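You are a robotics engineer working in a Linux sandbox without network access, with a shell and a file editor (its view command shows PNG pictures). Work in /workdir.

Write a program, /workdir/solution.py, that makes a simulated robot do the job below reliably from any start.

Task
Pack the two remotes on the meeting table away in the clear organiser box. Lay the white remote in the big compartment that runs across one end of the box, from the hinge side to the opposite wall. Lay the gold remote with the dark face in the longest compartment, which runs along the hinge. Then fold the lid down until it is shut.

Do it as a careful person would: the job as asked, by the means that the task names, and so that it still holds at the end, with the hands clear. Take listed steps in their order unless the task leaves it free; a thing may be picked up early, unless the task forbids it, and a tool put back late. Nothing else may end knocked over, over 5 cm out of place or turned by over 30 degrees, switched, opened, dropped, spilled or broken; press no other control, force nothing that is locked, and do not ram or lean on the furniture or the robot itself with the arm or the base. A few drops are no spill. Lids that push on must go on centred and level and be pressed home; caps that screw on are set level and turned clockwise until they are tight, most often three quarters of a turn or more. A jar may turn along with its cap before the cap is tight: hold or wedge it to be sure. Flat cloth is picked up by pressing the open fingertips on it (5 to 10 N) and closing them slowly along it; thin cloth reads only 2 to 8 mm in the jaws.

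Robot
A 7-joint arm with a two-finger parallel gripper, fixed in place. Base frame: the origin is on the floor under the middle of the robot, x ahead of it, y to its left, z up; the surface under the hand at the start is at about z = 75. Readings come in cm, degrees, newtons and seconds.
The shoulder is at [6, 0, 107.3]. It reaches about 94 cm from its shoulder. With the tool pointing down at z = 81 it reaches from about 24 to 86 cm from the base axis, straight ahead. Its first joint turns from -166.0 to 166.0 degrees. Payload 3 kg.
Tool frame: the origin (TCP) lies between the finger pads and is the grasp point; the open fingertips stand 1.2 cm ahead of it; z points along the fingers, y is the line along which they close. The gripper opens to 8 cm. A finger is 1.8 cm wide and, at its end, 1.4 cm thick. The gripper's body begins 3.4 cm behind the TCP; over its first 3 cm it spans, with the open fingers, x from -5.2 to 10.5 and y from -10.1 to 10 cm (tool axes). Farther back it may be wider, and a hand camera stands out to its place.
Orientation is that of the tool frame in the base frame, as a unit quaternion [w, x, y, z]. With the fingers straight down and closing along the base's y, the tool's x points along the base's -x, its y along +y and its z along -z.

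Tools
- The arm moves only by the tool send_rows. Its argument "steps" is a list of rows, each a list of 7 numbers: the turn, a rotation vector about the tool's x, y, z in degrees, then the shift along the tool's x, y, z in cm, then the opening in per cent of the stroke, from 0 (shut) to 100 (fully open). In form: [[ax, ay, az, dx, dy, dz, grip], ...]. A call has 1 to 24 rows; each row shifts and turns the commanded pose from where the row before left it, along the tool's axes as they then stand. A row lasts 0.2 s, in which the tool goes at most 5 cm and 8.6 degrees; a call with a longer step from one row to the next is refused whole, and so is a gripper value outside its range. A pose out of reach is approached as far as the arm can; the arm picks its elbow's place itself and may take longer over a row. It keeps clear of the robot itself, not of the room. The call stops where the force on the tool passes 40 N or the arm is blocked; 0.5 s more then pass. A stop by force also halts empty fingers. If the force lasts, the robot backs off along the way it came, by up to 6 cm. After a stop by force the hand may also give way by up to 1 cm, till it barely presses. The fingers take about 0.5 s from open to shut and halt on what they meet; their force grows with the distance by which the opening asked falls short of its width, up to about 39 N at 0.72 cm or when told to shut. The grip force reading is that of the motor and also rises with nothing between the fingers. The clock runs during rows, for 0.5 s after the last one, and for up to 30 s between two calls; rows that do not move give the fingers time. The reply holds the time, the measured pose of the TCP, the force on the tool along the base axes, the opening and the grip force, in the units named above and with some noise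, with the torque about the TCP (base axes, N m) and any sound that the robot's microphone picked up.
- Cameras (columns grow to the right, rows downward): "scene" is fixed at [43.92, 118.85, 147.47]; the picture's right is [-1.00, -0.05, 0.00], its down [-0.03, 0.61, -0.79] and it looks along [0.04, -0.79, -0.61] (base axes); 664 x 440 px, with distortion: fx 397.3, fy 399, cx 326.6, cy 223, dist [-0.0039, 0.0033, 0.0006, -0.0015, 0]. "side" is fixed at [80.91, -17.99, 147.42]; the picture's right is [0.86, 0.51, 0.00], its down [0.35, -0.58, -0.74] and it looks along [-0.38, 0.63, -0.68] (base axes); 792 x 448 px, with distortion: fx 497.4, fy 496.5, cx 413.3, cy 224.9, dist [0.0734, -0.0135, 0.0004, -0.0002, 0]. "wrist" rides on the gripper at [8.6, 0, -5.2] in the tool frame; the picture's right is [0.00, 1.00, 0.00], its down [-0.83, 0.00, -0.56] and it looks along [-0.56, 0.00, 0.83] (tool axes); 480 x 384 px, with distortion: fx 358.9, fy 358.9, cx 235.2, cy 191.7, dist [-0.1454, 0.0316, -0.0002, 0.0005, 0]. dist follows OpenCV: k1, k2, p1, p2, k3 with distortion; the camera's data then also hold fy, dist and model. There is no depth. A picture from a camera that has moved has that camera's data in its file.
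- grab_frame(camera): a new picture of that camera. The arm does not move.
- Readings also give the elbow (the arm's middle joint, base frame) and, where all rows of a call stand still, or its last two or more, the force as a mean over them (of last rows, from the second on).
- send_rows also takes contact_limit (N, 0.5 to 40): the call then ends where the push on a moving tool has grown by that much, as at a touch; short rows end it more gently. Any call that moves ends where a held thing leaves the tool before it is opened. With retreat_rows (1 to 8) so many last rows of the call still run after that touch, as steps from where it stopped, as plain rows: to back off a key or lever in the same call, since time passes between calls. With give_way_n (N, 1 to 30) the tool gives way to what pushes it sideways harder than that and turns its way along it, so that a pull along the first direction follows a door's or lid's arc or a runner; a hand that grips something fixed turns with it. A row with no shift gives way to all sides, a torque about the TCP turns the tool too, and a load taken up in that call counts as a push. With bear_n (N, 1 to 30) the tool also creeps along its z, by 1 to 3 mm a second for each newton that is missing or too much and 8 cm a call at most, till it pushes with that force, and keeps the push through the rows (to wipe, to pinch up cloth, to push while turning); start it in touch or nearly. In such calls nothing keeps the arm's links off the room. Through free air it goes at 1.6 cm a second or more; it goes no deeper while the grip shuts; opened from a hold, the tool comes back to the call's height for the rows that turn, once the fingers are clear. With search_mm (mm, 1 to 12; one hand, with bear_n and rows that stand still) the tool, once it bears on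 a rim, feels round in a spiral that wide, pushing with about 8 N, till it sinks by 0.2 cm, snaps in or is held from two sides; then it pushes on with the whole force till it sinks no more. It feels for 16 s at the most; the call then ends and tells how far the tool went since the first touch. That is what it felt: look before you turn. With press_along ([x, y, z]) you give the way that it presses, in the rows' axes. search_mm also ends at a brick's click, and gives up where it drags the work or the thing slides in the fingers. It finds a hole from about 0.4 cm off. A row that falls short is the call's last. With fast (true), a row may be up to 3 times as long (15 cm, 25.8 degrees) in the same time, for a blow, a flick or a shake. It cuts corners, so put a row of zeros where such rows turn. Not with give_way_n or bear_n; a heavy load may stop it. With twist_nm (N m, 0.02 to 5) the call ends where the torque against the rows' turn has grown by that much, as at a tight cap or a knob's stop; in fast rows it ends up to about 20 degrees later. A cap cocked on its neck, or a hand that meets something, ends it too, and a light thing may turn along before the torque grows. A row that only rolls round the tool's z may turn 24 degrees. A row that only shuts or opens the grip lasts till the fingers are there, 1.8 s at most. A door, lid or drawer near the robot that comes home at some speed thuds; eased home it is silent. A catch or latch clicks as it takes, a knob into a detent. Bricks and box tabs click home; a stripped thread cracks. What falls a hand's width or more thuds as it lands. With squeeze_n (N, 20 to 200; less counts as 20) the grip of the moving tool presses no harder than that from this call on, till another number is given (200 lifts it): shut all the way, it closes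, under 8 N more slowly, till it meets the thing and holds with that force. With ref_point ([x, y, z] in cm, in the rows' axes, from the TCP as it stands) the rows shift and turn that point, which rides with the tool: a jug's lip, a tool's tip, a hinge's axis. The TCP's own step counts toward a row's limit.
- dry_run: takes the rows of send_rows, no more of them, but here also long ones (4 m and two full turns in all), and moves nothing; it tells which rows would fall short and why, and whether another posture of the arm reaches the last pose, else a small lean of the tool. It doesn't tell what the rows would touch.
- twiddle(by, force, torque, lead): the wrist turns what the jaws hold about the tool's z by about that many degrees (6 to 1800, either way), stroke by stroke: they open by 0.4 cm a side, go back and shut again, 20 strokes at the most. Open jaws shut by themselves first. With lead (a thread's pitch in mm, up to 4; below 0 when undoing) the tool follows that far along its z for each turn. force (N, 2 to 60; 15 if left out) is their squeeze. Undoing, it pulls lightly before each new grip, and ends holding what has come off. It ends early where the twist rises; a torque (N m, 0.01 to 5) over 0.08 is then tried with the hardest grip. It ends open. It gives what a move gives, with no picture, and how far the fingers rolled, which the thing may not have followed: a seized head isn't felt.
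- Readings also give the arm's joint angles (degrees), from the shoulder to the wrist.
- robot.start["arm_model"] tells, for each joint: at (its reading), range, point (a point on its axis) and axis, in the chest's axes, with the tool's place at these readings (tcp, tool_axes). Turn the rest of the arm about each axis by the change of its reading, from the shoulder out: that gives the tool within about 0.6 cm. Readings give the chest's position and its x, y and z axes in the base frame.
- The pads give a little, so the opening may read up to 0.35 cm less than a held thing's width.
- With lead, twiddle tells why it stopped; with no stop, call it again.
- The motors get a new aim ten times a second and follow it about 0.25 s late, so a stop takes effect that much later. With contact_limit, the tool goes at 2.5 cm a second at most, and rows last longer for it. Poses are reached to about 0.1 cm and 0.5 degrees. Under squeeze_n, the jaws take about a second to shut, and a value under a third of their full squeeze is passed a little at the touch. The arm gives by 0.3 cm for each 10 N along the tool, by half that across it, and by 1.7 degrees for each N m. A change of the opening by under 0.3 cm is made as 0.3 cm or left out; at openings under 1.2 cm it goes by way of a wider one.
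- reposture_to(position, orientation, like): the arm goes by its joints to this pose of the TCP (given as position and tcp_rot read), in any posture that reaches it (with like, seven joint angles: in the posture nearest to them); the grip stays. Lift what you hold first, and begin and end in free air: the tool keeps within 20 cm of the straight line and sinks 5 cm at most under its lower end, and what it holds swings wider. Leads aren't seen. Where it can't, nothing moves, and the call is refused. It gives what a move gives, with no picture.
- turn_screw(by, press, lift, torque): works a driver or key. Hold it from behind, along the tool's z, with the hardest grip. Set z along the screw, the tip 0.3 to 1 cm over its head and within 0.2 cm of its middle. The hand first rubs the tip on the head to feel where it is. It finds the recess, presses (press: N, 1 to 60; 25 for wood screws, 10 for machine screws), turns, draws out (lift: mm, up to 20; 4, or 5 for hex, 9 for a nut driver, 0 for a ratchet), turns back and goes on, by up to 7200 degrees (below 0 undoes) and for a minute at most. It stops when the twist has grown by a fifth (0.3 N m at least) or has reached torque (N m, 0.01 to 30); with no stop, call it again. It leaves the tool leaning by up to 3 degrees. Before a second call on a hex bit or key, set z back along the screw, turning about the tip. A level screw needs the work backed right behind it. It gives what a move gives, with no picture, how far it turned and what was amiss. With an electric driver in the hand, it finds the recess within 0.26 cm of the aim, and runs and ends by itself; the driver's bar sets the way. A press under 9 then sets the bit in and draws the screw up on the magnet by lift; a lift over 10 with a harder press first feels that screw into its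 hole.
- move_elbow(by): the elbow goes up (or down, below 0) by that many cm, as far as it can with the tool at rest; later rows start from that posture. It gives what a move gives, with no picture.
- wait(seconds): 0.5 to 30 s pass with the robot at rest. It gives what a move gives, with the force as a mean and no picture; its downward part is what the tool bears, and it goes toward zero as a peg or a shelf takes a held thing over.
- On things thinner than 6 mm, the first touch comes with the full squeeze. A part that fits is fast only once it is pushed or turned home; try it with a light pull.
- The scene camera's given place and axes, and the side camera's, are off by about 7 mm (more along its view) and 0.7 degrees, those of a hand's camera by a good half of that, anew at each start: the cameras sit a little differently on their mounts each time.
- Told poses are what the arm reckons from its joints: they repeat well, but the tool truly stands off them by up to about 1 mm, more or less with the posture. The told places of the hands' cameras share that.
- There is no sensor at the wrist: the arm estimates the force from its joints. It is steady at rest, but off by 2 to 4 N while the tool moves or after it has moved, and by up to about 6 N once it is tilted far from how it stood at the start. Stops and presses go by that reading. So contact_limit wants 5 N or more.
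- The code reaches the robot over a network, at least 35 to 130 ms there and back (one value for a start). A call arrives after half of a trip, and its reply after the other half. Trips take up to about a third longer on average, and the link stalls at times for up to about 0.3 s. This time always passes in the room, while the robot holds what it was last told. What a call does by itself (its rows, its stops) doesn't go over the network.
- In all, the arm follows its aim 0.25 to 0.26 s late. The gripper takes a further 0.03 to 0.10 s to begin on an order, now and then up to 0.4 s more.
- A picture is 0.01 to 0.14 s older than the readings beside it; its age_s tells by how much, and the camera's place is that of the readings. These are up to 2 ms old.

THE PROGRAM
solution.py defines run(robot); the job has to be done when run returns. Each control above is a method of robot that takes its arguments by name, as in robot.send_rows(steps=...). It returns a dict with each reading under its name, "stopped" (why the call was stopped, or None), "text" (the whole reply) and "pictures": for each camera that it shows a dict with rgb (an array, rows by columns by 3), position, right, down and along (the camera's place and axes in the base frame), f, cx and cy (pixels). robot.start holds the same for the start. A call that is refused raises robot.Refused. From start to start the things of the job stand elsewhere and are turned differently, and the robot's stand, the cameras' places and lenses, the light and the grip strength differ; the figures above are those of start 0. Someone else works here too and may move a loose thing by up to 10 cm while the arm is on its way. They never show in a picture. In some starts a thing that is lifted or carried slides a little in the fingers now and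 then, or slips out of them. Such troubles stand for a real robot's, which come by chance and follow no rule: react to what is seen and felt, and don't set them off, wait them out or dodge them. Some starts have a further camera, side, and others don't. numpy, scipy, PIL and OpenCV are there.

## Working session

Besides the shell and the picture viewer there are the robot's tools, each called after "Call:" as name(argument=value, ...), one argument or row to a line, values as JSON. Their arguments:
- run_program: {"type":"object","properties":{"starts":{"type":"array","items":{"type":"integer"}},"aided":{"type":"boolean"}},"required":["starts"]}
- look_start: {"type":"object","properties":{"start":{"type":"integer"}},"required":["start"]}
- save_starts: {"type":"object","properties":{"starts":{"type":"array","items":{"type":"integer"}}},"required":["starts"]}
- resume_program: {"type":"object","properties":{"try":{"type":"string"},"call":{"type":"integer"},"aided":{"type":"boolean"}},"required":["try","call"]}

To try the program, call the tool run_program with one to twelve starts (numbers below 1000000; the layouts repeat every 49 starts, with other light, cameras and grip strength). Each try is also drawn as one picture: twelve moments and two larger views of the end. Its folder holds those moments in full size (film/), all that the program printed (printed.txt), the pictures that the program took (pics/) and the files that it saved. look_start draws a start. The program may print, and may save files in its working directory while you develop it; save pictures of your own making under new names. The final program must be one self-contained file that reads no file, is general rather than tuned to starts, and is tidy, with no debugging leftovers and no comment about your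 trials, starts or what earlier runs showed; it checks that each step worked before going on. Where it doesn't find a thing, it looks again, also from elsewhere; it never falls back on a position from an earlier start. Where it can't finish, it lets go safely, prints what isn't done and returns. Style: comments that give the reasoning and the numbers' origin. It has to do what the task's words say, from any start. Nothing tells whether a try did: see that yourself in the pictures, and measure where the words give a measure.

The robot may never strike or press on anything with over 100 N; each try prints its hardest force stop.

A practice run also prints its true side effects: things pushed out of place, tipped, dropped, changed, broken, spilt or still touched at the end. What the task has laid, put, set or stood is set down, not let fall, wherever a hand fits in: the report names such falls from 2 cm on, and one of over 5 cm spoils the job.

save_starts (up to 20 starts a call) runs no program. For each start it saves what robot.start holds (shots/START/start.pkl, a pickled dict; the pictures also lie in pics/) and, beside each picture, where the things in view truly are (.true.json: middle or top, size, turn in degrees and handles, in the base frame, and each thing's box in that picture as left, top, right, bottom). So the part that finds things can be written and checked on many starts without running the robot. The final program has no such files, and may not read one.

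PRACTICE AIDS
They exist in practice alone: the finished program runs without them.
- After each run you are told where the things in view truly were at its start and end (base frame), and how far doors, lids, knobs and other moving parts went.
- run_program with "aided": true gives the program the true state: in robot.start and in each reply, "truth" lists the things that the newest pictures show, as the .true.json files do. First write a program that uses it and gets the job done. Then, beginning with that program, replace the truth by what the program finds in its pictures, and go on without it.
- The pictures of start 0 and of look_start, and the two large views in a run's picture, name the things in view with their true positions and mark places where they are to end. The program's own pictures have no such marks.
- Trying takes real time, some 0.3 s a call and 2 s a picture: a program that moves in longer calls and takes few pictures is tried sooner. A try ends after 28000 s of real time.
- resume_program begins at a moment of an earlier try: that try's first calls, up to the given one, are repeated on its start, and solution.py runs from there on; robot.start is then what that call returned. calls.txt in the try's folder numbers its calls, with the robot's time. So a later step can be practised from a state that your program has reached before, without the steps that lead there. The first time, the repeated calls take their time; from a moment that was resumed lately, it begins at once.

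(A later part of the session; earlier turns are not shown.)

Call:
run_program(
  starts=[30],
  aided=true,
)

```text
start 30: the program ran to its end; ended at 113 s after 73 calls; force stops 2, the hardest at 46 N; side effects: organiser was pushed out of place; picture: runs/008_start30/film.png
truly, at the start (base frame, cm): white office remote middle [44.2, 61.9, 75.9], turned -2.0 degrees; organiser's left compartment top [58.7, 42.7, 75.2], turned -90.0 degrees; gold remote middle [37.9, 36.8, 75.9], turned 117.0 degrees; organiser's long back compartment top [63.2, 25.8, 75.2], turned -90.0 degrees; organiser lid middle [69.1, 31.0, 90.4], turned to 86.0 degrees (shut 0.0, open 191.0); organiser latch middle [67.0, 31.0, 101.0], turned to 26.0 degrees (shut 0.0, open 80.0); organiser box middle [58.4, 31.0, 77.7], turned -90.0 degrees; pen barrel middle [56.1, 5.9, 75.6], turned 176.0 degrees; pen cap middle [63.1, 8.8, 75.8], turned -96.0 degrees; pen cap middle [61.1, 6.5, 75.8], turned 81.0 degrees; pen barrel middle [58.7, 2.1, 75.6], turned 146.0 degrees
truly, at the end (base frame, cm): white office remote middle [44.1, 62.1, 75.9], turned -3.0 degrees; organiser's left compartment top [48.1, 46.7, 75.2], turned -111.0 degrees; gold remote middle [27.3, 18.8, 0.9], turned 104.0 degrees; organiser's long back compartment top [46.3, 29.4, 75.2], turned -111.0 degrees; organiser lid middle [62.4, 28.7, 77.2], turned to 191.9 degrees (shut 0.0, open 191.0); pen barrel middle [56.1, 5.9, 75.6], turned 176.0 degrees; pen cap middle [63.1, 8.8, 75.8], turned -96.0 degrees; pen cap middle [61.1, 6.5, 75.8], turned 81.0 degrees; pen barrel middle [58.7, 2.1, 75.6], turned 146.0 degrees; organiser latch middle [72.4, 24.9, 76.3], turned to 26.2 degrees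 (shut 0.0, open 80.0); organiser box middle [43.7, 35.9, 77.7], turned -111.0 degrees; cable port cover middle [90.0, 20.0, 74.4], turned -90.0 degrees
truly, parts that move: organiser lid turns from 0 (shut) to 191 (open) degrees: 86 at the start, 86 to 192.6 on the way, 191.9 at the end; organiser latch turns from 0 (shut) to 80 (open) degrees: 26 at the start, 26 to 26.2 on the way, 26.2 at the end; mode key slides from 0 (shut) to 1 (open) mm: -0 at the start, -0 to -0 on the way, -0 at the end; fan key slides from 0 (shut) to 1 (open) mm: -0 at the start, -0 to -0 on the way, -0 at the end; minus key slides from 0 (shut) to 1 (open) mm: -0 at the start, -0 to -0 on the way, -0 at the end; power key slides from 0 (shut) to 1 (open) mm: -0 at the start, -0 to -0 on the way, -0 at the end; plus key slides from 0 (shut) to 1 (open) mm: -0 at the start, -0 to -0 on the way, -0 at the end; battery cover slides from 0 (shut) to 54 (open) mm: 0 at the start, 0 to 0 on the way, 0 at the end
6, 1.6, 97.1, 64.7, 70.8, -119.8]
86.0 [68.91, 14.37, 90.01] [1.2, 1.1, 1.1] lid 191.9 [53.3, 32.2, 80.3] [0.36, 0.93, 0.0] [48.1, 46.7, 75.2] [46.3, 29.4, 75.2] [-1.6, 32.5, 2.8, 105.8, 66.8, 62.1, -136.4]
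slid [68.64, 14.19, 95.99] [0.6, 0.3, -1.0] lid 191.9 [53.3, 32.2, 80.3] [0.36, 0.93, 0.0] [48.1, 46.7, 75.2] [46.3, 29.4, 75.2] [-1.6, 25.7, 2.4, 107.3, 64.1, 64.4, -130.8]
66.0 [64.28, 14.54, 95.39] [-0.2, -0.9, -0.1] lid 191.9 [53.3, 32.2, 80.3] [0.36, 0.93, 0.0] [48.1, 46.7, 75.2] [46.3, 29.4, 75.2] [-4.4, 21.7, 4.8, 115.6, 67.3, 65.9, -159.5]
46.0 [59.99, 15.82, 93.25] [0.4, 0.0, 0.5] lid 191.9 [53.3, 32.2, 80.3] [0.36, 0.93, 0.0] [48.1, 46.7, 75.2] [46.3, 29.4, 75.2] [-2.1, 18.5, 6.0, 120.6, 57.1, 62.1, -180.2]
26.0 [56.15, 16.89, 89.47] [0.3, -0.9, 0.4] lid 191.9 [53.3, 32.2, 80.3] [0.36, 0.93, 0.0] [48.1, 46.7, 75.2] [46.3, 29.4, 75.2] [1.2, 14.7, 8.8, 130.7, 56.4, 46.4, -198.7]
6.0 [53.97, 16.95, 84.6] [0.6, 0.5, -0.2] lid 191.9 [53.3, 32.2, 80.3] [0.36, 0.93, 0.0] [48.1, 46.7, 75.2] [46.3, 29.4, 75.2] [-53.1, 38.2, 65.2, 142.0, 39.1, 10.0, -208.4]
off [53.96, 16.67, 84.45] [-0.1, 1.2, 0.3] lid 191.9 [53.3, 32.2, 80.3] [0.36, 0.93, 0.0] [48.1, 46.7, 75.2] [46.3, 29.4, 75.2] [-54.3, 39.4, 65.4, 142.5, 35.4, 9.3, -206.0]
off [53.97, 16.39, 84.35] [-0.1, 1.1, 0.3] lid 191.9 [53.3, 32.2, 80.3] [0.36, 0.93, 0.0] [48.1, 46.7, 75.2] [46.3, 29.4, 75.2] [-55.6, 40.7, 65.6, 142.9, 30.8, 8.7, -202.9]
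off [53.96, 16.17, 84.23] [-0.4, 0.7, 0.3] lid 191.9 [53.3, 32.2, 80.3] [0.36, 0.93, 0.0] [48.1, 46.7, 75.2] [46.3, 29.4, 75.2] [-56.8, 41.9, 65.7, 143.4, 26.1, 8.2, -199.7]
off [53.98, 15.9, 84.11] [-0.3, 0.6, 0.1] lid 191.9 [53.3, 32.2, 80.3] [0.36, 0.93, 0.0] [48.1, 46.7, 75.2] [46.3, 29.4, 75.2] [-57.9, 43.1, 65.6, 143.7, 21.4, 7.9, -196.6]
off [54.01, 15.64, 83.98] [-0.3, 0.2, 0.3] lid 191.9 [53.3, 32.2, 80.3] [0.36, 0.93, 0.0] [48.1, 46.7, 75.2] [46.3, 29.4, 75.2] [-58.8, 44.0, 65.4, 143.9, 17.5, 7.7, -194.0]
off [54.02, 15.45, 83.91] [-0.7, 0.1, 0.0] lid 191.9 [53.3, 32.2, 80.3] [0.36, 0.93, 0.0] [48.1, 46.7, 75.2] [46.3, 29.4, 75.2] [-59.6, 44.9, 65.2, 144.1, 13.4, 7.5, -191.1]
end [54.05, 12.43, 98.94] [0.2, -1.7, -0.2] lid 191.9 [53.3, 32.2, 80.3] [0.36, 0.93, 0.0] [48.1, 46.7, 75.2] [46.3, 29.4, 75.2] [-91.6, 35.6, 97.2, 145.4, 10.2, 27.6, -178.3]
{'name': 'organiser latch', 'centre': [72.4, 24.9, 76.3], 'handles': [[72.9, 24.7, 76.8]], 'moves': 'turns', 'axis': [0.36, 0.93, 0.0], 'pivot': [71.8, 25.1, 75.5], 'now': 26.2, 'shut_open': [0.0, 80.0]}
```

```bash
cd /workdir; head -45 runs/008_start30/printed.txt | cut -c1-220
```

```text
in [68.97, 14.25, 89.98] [-0.9, -1.6, 0.8] lid 86.0 [68.8, 31.0, 80.3] [0.0, 1.0, 0.0] [58.7, 42.7, 75.2] [63.2, 25.8, 75.2] [9.9, 33.0, -10.6, 105.3, 72.3, 66.9, -137.6]
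101.0 [70.62, 14.32, 89.71] [-1.1, -0.9, -0.7] lid 104.4 [68.7, 31.0, 80.3] [0.01, 1.0, 0.0] [58.7, 42.8, 75.2] [63.0, 25.8, 75.2] [8.4, 39.5, -11.7, 96.3, 71.4, 76.7, -121.6]
116.0 [72.35, 14.95, 89.14] [-1.3, -1.0, 0.2] lid 123.1 [68.3, 30.9, 80.3] [0.03, 1.0, 0.0] [58.6, 42.9, 75.2] [62.5, 25.9, 75.2] [9.2, 38.9, -10.7, 98.9, 79.6, 69.5, -104.9]
131.0 [74.04, 15.97, 88.11] [-1.5, -0.5, 0.5] lid 139.4 [67.7, 30.9, 80.3] [0.06, 1.0, 0.0] [58.4, 43.2, 75.2] [61.8, 26.1, 75.2] [14.1, 38.0, -11.3, 100.4, 82.8, 56.0, -86.6]
146.0 [75.78, 16.96, 86.28] [-0.8, 0.0, -0.5] lid 153.2 [67.3, 31.1, 80.3] [0.07, 1.0, 0.0] [58.1, 43.5, 75.2] [61.3, 26.3, 75.2] [19.5, 40.8, -13.6, 96.9, 78.0, 46.7, -65.5]
161.0 [77.02, 16.96, 84.38] [0.9, 0.0, 0.2] lid 164.5 [67.2, 31.1, 80.3] [0.08, 1.0, 0.0] [58.0, 43.5, 75.2] [61.2, 26.4, 75.2] [19.8, 46.3, -15.9, 90.4, 74.6, 51.9, -51.9]
176.0 [77.75, 16.95, 82.01] [0.5, -1.4, -0.4] lid 176.4 [67.0, 31.2, 80.3] [0.08, 1.0, 0.0] [58.0, 43.6, 75.2] [61.0, 26.4, 75.2] [18.1, 53.2, -16.9, 80.8, 68.4, 60.6, -36.7]
191.0 [77.85, 16.97, 79.7] [0.7, 0.5, -0.6] lid 186.8 [66.9, 31.2, 80.3] [0.08, 1.0, 0.0] [57.8, 43.7, 75.2] [60.9, 26.6, 75.2] [14.5, 63.1, -17.1, 65.5, 62.0, 74.5, -20.2]
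out [77.89, 13.92, 79.75] [0.4, 0.3, -0.2] lid 186.6 [67.7, 28.9, 80.3] [0.13, 0.99, 0.0] [59.2, 41.8, 75.2] [61.4, 24.5, 75.2] [12.3, 62.8, -17.4, 65.8, 61.1, 76.0, -21.7]
up [77.86, 13.95, 93.77] [0.6, 0.3, -1.0] lid 192.6 [61.2, 29.5, 80.7] [0.22, 0.98, 0.01] [54.0, 43.2, 75.7] [54.6, 25.7, 75.5] [13.9, 49.4, -20.2, 69.8, 57.8, 83.1, -15.3]
STOP stopped in row 5: the force on the tool passed its limit at 40 N (the readings are from after the stop); the commanded pose is now the measured one
STOP stopped in row 3: the force on the tool passed its limit at 46 N (the readings are from after the stop); the commanded pose is now the measured one
grip p [35.72, 37.07, 81.66] F [1.1, -1.0, 6.8] w 0.0 16.1 q [68.4, 17.6, -15.2, 142.0, 8.8, 20.8, 12.5]
80.0 [63.2, 25.8, 80.01] [0.5, -0.1, 0.9] lid 191.9 [55.8, 32.0, 80.3] [0.33, 0.94, 0.0] [50.2, 46.4, 75.2] [48.8, 29.0, 75.2] [36.4, 37.5, -12.3, 108.7, 12.9, 35.3, -73.6]
      [27.3, 18.8, 0.9] 0 0.0
79.7 [63.19, 25.78, 79.67] [0.5, 0.3, 0.9] lid 191.9 [55.8, 32.0, 80.3] [0.33, 0.94, 0.0] [50.2, 46.4, 75.2] [48.8, 29.0, 75.2] [36.2, 37.8, -12.1, 108.6, 12.8, 34.9, -74.1]
      [27.3, 18.8, 0.9] 0 0.0
79.4 [63.21, 25.78, 79.47] [0.4, 0.5, 1.0] lid 191.9 [55.8, 32.0, 80.3] [0.33, 0.94, 0.0] [50.2, 46.4, 75.2] [48.8, 29.0, 75.2] [36.1, 38.1, -12.0, 108.5, 12.9, 34.7, -74.1]
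      [27.3, 18.8, 0.9] 0 0.0
79.10000000000001 [63.23, 25.83, 79.09] [0.6, 0.5, 0.3] lid 191.9 [55.8, 32.0, 80.3] [0.33, 0.94, 0.0] [50.2, 46.4, 75.2] [48.8, 29.0, 75.2] [35.7, 38.4, -11.5, 108.6, 13.3, 33.9, -74.6]
      [27.3, 18.8, 0.9] 0 0.0
78.80000000000001 [63.2, 25.79, 78.77] [0.2, 0.4, 0.4] lid 191.9 [55.8, 32.0, 80.3] [0.33, 0.94, 0.0] [50.2, 46.4, 75.2] [48.8, 29.0, 75.2] [36.0, 38.9, -11.8, 108.3, 13.1, 34.1, -73.8]
      [27.3, 18.8, 0.9] 0 0.0
78.50000000000001 [63.19, 25.79, 78.73] [-1.7, -0.2, 3.7] lid 191.9 [55.8, 32.0, 80.3] [0.33, 0.94, 0.0] [50.2, 46.4, 75.2] [48.8, 29.0, 75.2] [35.7, 39.0, -11.5, 108.3, 13.1, 34.1, -74.3]
      [27.3, 18.8, 0.9] 0 0.0
78.20000000000002 [63.22, 25.84, 78.62] [-1.0, -0.2, 11.2] lid 191.9 [55.8, 32.0, 80.3] [0.33, 0.94, 0.0] [50.3, 46.4, 75.2] [48.8, 29.0, 75.2] [35.5, 39.2, -11.4, 108.2, 13.1, 33.9, -74.4]
      [27.3, 18.8, 0.9] 0 0.0
5.0 p [63.27, 25.81, 78.77] F [0.0, 0.7, 1.8] w 5.03 0.1 q [35.4, 39.0, -11.2, 108.1, 13.1, 34.2, -74.4]
      [27.3, 18.8, 0.9]
5.3 p [63.27, 25.8, 78.79] F [-0.1, 0.0, 0.6] w 5.33 0.0 q [35.3, 39.0, -11.2, 108.1, 13.1, 34.3, -74.4]
      [27.3, 18.8, 0.9]
5.6 p [63.28, 25.8, 78.75] F [0.4, 0.1, 1.6] w 5.62 0.0 q [35.2, 39.0, -11.2, 108.0, 13.2, 34.4, -74.5]
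      [27.3, 18.8, 0.9]
6 p [63.29, 25.8, 78.8] F [0.0, -0.2, 0.8] w 6.0 0.0 q [35.5, 38.9, -11.4, 108.2, 12.9, 34.0, -74.2]
      [27.3, 18.8, 0.9]
up [63.17, 25.8, 86.16] [0.7, 0.0, -1.5] lid 191.9 [53.3, 32.2, 80.3] [0.36, 0.93, 0.0] [48.1, 46.7, 75.2] [46.3, 29.4, 75.2] [36.5, 30.2, -12.8, 109.9, 9.9, 40.8, -72.2]
under [77.91, 16.93, 79.69] [-0.5, -0.5, -0.7] lid 191.9 [53.3, 32.2, 80.3] [0.36, 0.93, 0.0] [48.1, 46.7, 75.2] [46.3, 29.4, 75.2] [9.8, 62.1, -9.2, 65.8, 55.1, 71.5, -18.5]
176.0 [77.73, 16.94, 82.06] [0.7, -0.2, -0.3] lid 191.9 [53.3, 32.2, 80.3] [0.36, 0.93, 0.0] [48.1, 46.7, 75.2] [46.3, 29.4, 75.2] [11.2, 52.0, -7.2, 81.2, 60.9, 56.6, -34.5]
161.0 [76.97, 17.12, 84.28] [1.0, -0.7, 0.9] lid 191.9 [53.3, 32.2, 80.3] [0.36, 0.93, 0.0] [48.1, 46.7, 75.2] [46.3, 29.4, 75.2] [11.1, 45.1, -4.4, 90.9, 67.0, 46.6, -49.8]
146.0 [75.78, 16.88, 86.44] [-0.2, -0.1, -0.2] lid 191.9 [53.3, 32.2, 80.3] [0.36, 0.93, 0.0] [48.1, 46.7, 75.2] [46.3, 29.4, 75.2] [9.9, 39.8, -1.9, 97.3, 71.4, 42.1, -64.2]
131.0 [74.12, 15.96, 88.16] [1.2, -0.9, -0.7] lid 191.9 [53.3, 32.2, 80.3] [0.36, 0.93, 0.0] [48.1, 46.7, 75.2] [46.3, 29.4, 75.2] [4.6, 37.4, 0.0, 100.5, 77.4, 51.2, -85.7]
116.0 [72.3, 14.94, 89.12] [-0.2, 0.2, 0.5] lid 191.9 [53.3, 32.2, 80.3] [0.36, 0.93, 0.0] [48.1, 46.7, 75.2] [46.3, 29.4, 75.2] [-0.7, 38.2, 1.5, 99.4, 73.5, 63.9, -103.6]
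101.0 [70.62, 14.32, 89.67] [1.1, 0.4, -0.9] lid 191.9 [53.3, 32.2, 80.3] [0.36, 0.93, 0.0] [48.1, 46.7, 75.2] [46.3, 29.4, 75.2] [-2.2, 38.6, 1.6, 97.1, 64.7, 70.8, -119.8]
86.0 [68.91, 14.37, 90.01] [1.2, 1.1, 1.1] lid 191.9 [53.3, 32.2, 80.3] [0.36, 0.93, 0.0] [48.1, 46.7, 75.2] [46.3, 29.4, 75.2] [-1.6, 32.5, 2.8, 105.8, 66.8, 62.1, -136.4]
slid [68.64, 14.19, 95.99] [0.6, 0.3, -1.0] lid 191.9 [53.3, 32.2, 80.3] [0.36, 0.93, 0.0] [48.1, 46.7, 75.2] [46.3, 29.4, 75.2] [-1.6, 25.7, 2.4, 107.3, 64.1, 64.4, -130.8]
```

View /workdir/runs/008_start30/film.png

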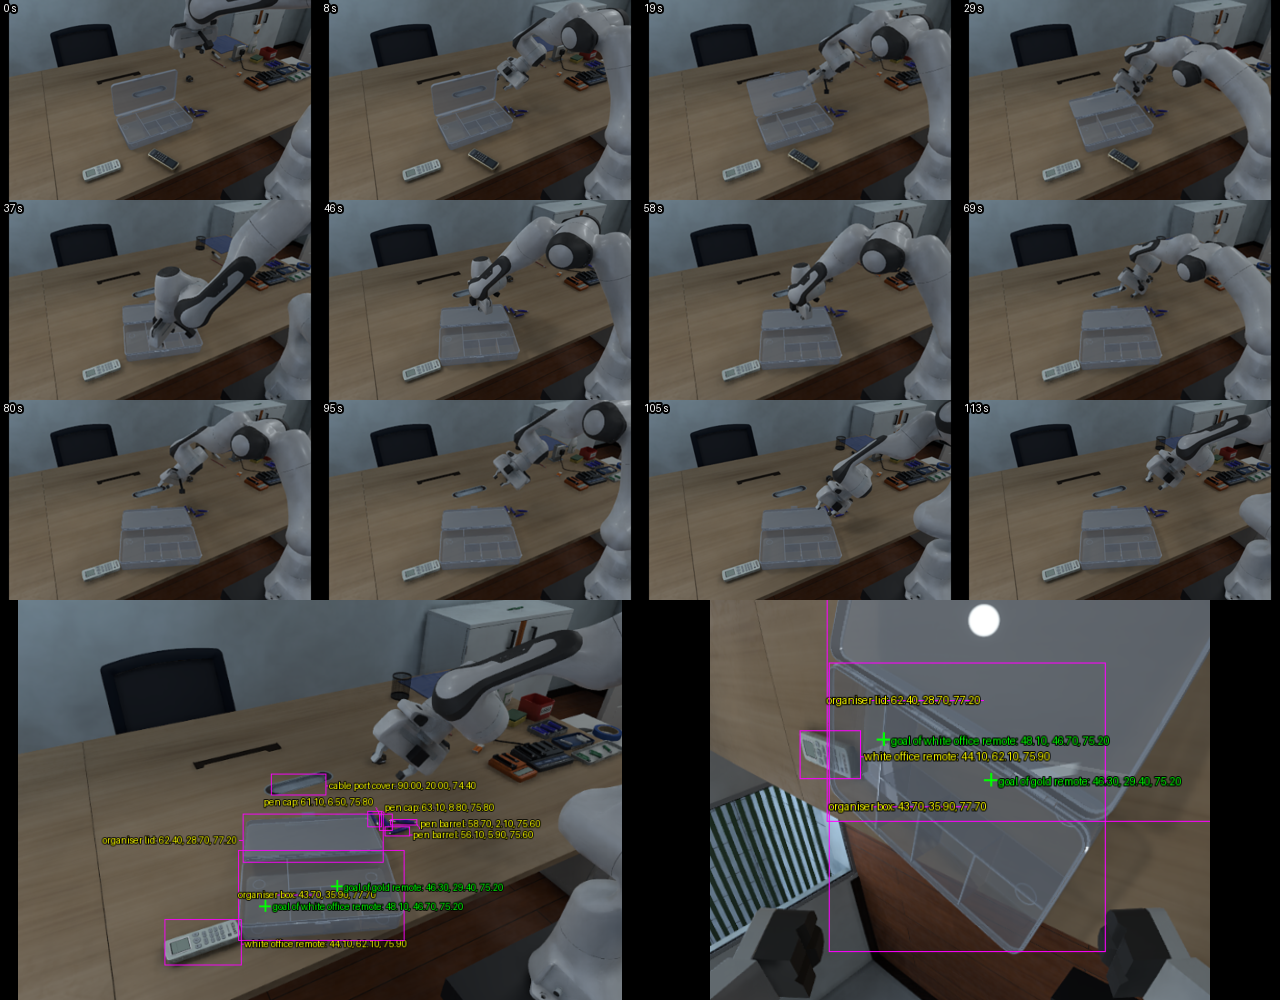

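```bash
cd /workdir; ls; ls dev runs; cat dev/base.py; cat dev/e5.py
```

```text
dev
pics
runs
shots
solution.py
start0
dev:
base.py
e1.py
e2.py
e3.py
e4.py
e5.py
lay.py
m1.png
m2.png
m3.png
mont.py
ov1.py
pk.py
say.txt
tab.py
vis.py

runs:
004_start6
005_start36
006_start29
007_start26
008_start30
import numpy as np, pickle, cv2
from scipy.spatial.transform import Rotation as Rot
def rotm(v): return Rot.from_rotvec(np.radians(v)).as_matrix()
def rotv(R): return np.degrees(Rot.from_matrix(R).as_rotvec())
def quat2R(q): return Rot.from_quat([q[1],q[2],q[3],q[0]]).as_matrix()
def down(yaw):
    "tool down, tool -x (away from camera) pointing along yaw"
    return rotm([0,0,yaw])@np.diag([-1.,1,-1])
class Arm:
    def __init__(s,robot):
        s.r=robot; s.last=robot.start; s.grip=100.; s.n=0; s.truth={}; s.note(robot.start)
    def note(s,o):
        if 'position' in o and o.get('position') is not None: s.last=o
        tr=o.get('truth')
        if tr:
            for t in (tr['things'] if isinstance(tr,dict) and 'things' in tr else tr): s.truth[t['name']]=t
        return o
    @property
    def p(s): return np.array(s.last['position'],float)
    @property
    def R(s): return quat2R(s.last['tcp_rot'])
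    def path(s,poses,step=3.,astep=7.,grip=None,**kw):
        if grip is not None: s.grip=grip
        p,R=s.p,s.R; rows=[]
        for q,Q in poses:
            q=np.array(q,float); Q=R if Q is None else Q
            w=rotv(R.T@Q); n=max(1,int(np.ceil(max(np.linalg.norm(q-p)/step,np.linalg.norm(w)/astep))))
            for i in range(n):
                Ri=R@rotm(w*i/n); rows.append([*(w/n),*(Ri.T@(q-p)/n),s.grip])
            p,R=q,Q
        for i in range(0,len(rows),24):
            o=s.note(s.r.send_rows(steps=[[float(x) for x in r] for r in rows[i:i+24]],**kw))
            if o['stopped']: print('STOP',o['stopped']); break
        return o
    def go(s,p,R=None,**kw): return s.path([(p,R)],**kw)
    def setgrip(s,g,**kw):
        s.grip=g; return s.note(s.r.send_rows(steps=[[0,0,0,0,0,0,float(g)]],**kw))
    def pic(s,cam,name=None):
        o=s.note(s.r.grab_frame(camera=cam)); d=dict(o['pictures'][cam]); d['tcp']=(s.p,s.R); d['truth']=dict(s.truth); d['grip']=s.last['grip_width']
        if name: pickle.dump(d,open(name+'.pkl','wb'))
        return d
    def show(s,t=''):
        o=s.last; print(t,'p',o['position'],'F',o['ft_force'],'w',o['grip_width'],o['gripper_force'],'q',o['joint angles'])
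def boxframe(T):
    L=T["organiser's left compartment"]; a=L['yaw']+90; Rb=rotm([0,0,a])
    c=np.array(T['organiser lid']['pivot'])-10.35*Rb[:,0]; c[2]=0
    return c,a,Rb
CAM=np.array([8.6,0,-5.2]); CAMR=np.array([[0,1,0],[-.8281,0,-.5607],[-.5607,0,.8281]]).T
def lookpose(eye,target,up):
    a=np.array(target,float)-eye; a/=np.linalg.norm(a); d=-np.array(up,float); d-=a*(d@a); d/=np.linalg.norm(d)
    R=np.c_[np.cross(d,a),d,a]@CAMR.T; R=Rot.from_matrix(R).as_matrix()
    return eye-R@CAM,R
SH=np.array([6,0,107.3])
def unit(v): return np.asarray(v,float)/np.linalg.norm(v)
def heading(p,R):
    z=R[:,2]; a=SH-(p-20.7*z); a=unit(a-z*(a@z)); x=R[:,0]
    return (np.degrees(np.arctan2(np.cross(a,x)@-z,a@x))+135)%360-135
def frame(p,z,h):
    a=SH-(p-20.7*z); a=unit(a-z*(a@z)); x=rotm(-z*h)@a
    return np.c_[x,np.cross(z,x),z]
def travel(A,p,R,**kw):
    p0,R0=A.p,A.R; h0,h1=heading(p0,R0),heading(p,R); n=int(max(abs(h1-h0)/15,np.linalg.norm(p-p0)/8))+1
    P=[]
    for t in np.linspace(0,1,n+1)[1:]:
        q=p0+(p-p0)*t; P.append((q,frame(q,unit(R0[:,2]*(1-t)+R[:,2]*t),h0+(h1-h0)*t)))
    return A.path(P,**kw)
def fork(c,Rb,side,cam,phi,r,om,gam,gap,L,off):
    U,V,Z=Rb.T; f=np.radians(phi); er=-np.cos(f)*U+np.sin(f)*Z; n=np.sin(f)*U+np.cos(f)*Z; w=-side*V
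    o=np.radians(om); g=np.radians(gam); z0=np.sin(o)*w+np.cos(o)*n; y0=np.cos(o)*w-np.sin(o)*n
    z=np.cos(g)*z0+np.sin(g)*er; x=cam*(np.cos(g)*er-np.sin(g)*z0)
    H=c+10.35*U+80.3*Z+side*17.05*V+r*er
    lead=1.2*np.cos(g)+0.9*abs(np.sin(g))
    po=H+1.5*n+gap/2*y0; pi=H-gap/2*y0
    p=po*off+pi*(1-off)+(L-lead)*z0-1.2*np.sin(g)*er
    return p,np.c_[x,np.cross(z,x),z]
def run(robot):
    A=Arm(robot)
    c,a,Rb=boxframe(A.truth); B=lambda u,v,z: c+Rb@np.array([u,v,z]); U,V,Z=Rb.T
    def st(t):
        L=A.truth['organiser lid']; print(t,A.last['position'],A.last['ft_force'],'lid',L['now'],L['pivot'],L['axis'],A.truth["organiser's left compartment"]['top'],A.truth["organiser's long back compartment"]['top'],A.last['joint angles'])
    side,cam=-1,-1
    def F(phi,r=9):
        k=np.clip((abs(phi-88)-10)/45,0,1); om=90-48*k*np.sign(phi-88); gap=2.8+5.2*k
        gam=np.interp(phi,[0,88,170,191],[-10,-35,0,0]); off=np.interp(phi,[74,102],[0,1]); L=np.interp(abs(phi-88),[10,55,103],[1.8,1.4,1.25])
        return fork(c,Rb,side,cam,phi,r,om,gam,gap,L,off),gap/8*100
    def follow(phis,r=9):
        p,R=A.p,A.R; rows=[]
        for ph in phis:
            (q,Q),g=F(ph,r); rows.append([*rotv(R.T@Q),*(R.T@(q-p)),g]); p,R=q,Q
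        A.grip=g; o=A.note(robot.send_rows(steps=[[float(x) for x in w] for w in rows])); 
        if o['stopped']: print(o['stopped'])
        st(ph)
    (p,R),g=F(86); out=side*V
    A.go(A.p*[1,1,0]+[0,0,max(A.p[2],112)]); q=p+out*8; travel(A,q*[1,1,0]+[0,0,112],R); A.go(q,R); A.go(p+out*4,R); A.pic('scene'); A.pic('wrist','w0'); A.go(p,R,step=1); A.pic('wrist','w1'); A.setgrip(g); st('in')
    for s in range(86,191,15): follow(np.linspace(s,s+15,11)[1:]); A.pic('scene') if s in(116,176) else 0
    A.pic('wrist','w2'); A.pic('side')
    A.go(A.p+out*3,step=0.5); st('out'); A.go(A.p+[0,0,14]); st('up')
    G=A.truth['gold remote']; p=np.array(G['centre']); yaw=(G['yaw']+90-20+90)%180-90+20
    travel(A,np.array([p[0],p[1],92]),down(yaw)); A.go([p[0],p[1],80],down(yaw)); A.go([p[0],p[1],77.05],down(yaw),step=1); A.setgrip(0); A.show('grip'); A.pic('wrist','w3')
    A.go(A.p+[0,0,8]); travel(A,B(4.75,-5.2,85),down(a+90)); A.go(B(4.75,-5.2,82),down(a+90)); A.pic('wrist','w4'); A.pic('scene')
    for z in np.arange(80,76.8,-0.3):
        A.go(B(4.75,-5.2,z),down(a+90),step=0.25); st(z); print('     ',A.truth['gold remote']['centre'],A.truth['gold remote']['tilt'],A.last['grip_width'])
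        if A.last['ft_force'][2]>9: break
    A.go(A.p+[0,0,0.15])
    for w in (5.0,5.3,5.6,6): A.setgrip(w/8*100); A.show(w); print('     ',A.truth['gold remote']['centre'])
    A.setgrip(5.1/8*100); A.go(A.p+[0,0,8],step=1); st('up'); A.pic('wrist','w5')
    (p,R),g=F(191); travel(A,p+out*3+[0,0,14],R,grip=100); A.go(p+out*3,R); A.go(p+out*3,R); A.go(p,R,step=0.5); st('under')
    for s in range(191,86,-15): follow(np.linspace(s,s-15,11)[1:])
    (p,R),g=F(86,15); A.go(p,R,step=1); st('slid')
    for s in range(86,7,-20): follow(np.linspace(s,s-20,14)[1:],15)
    A.pic('scene'); A.pic('side')
    for i in range(6): A.go(A.p+out*0.25-Z*0.1,step=0.2); st('off')
    A.go(A.p+out*3); A.go(A.p+[0,0,15]); st('end'); print(A.truth.get('organiser latch'))
```

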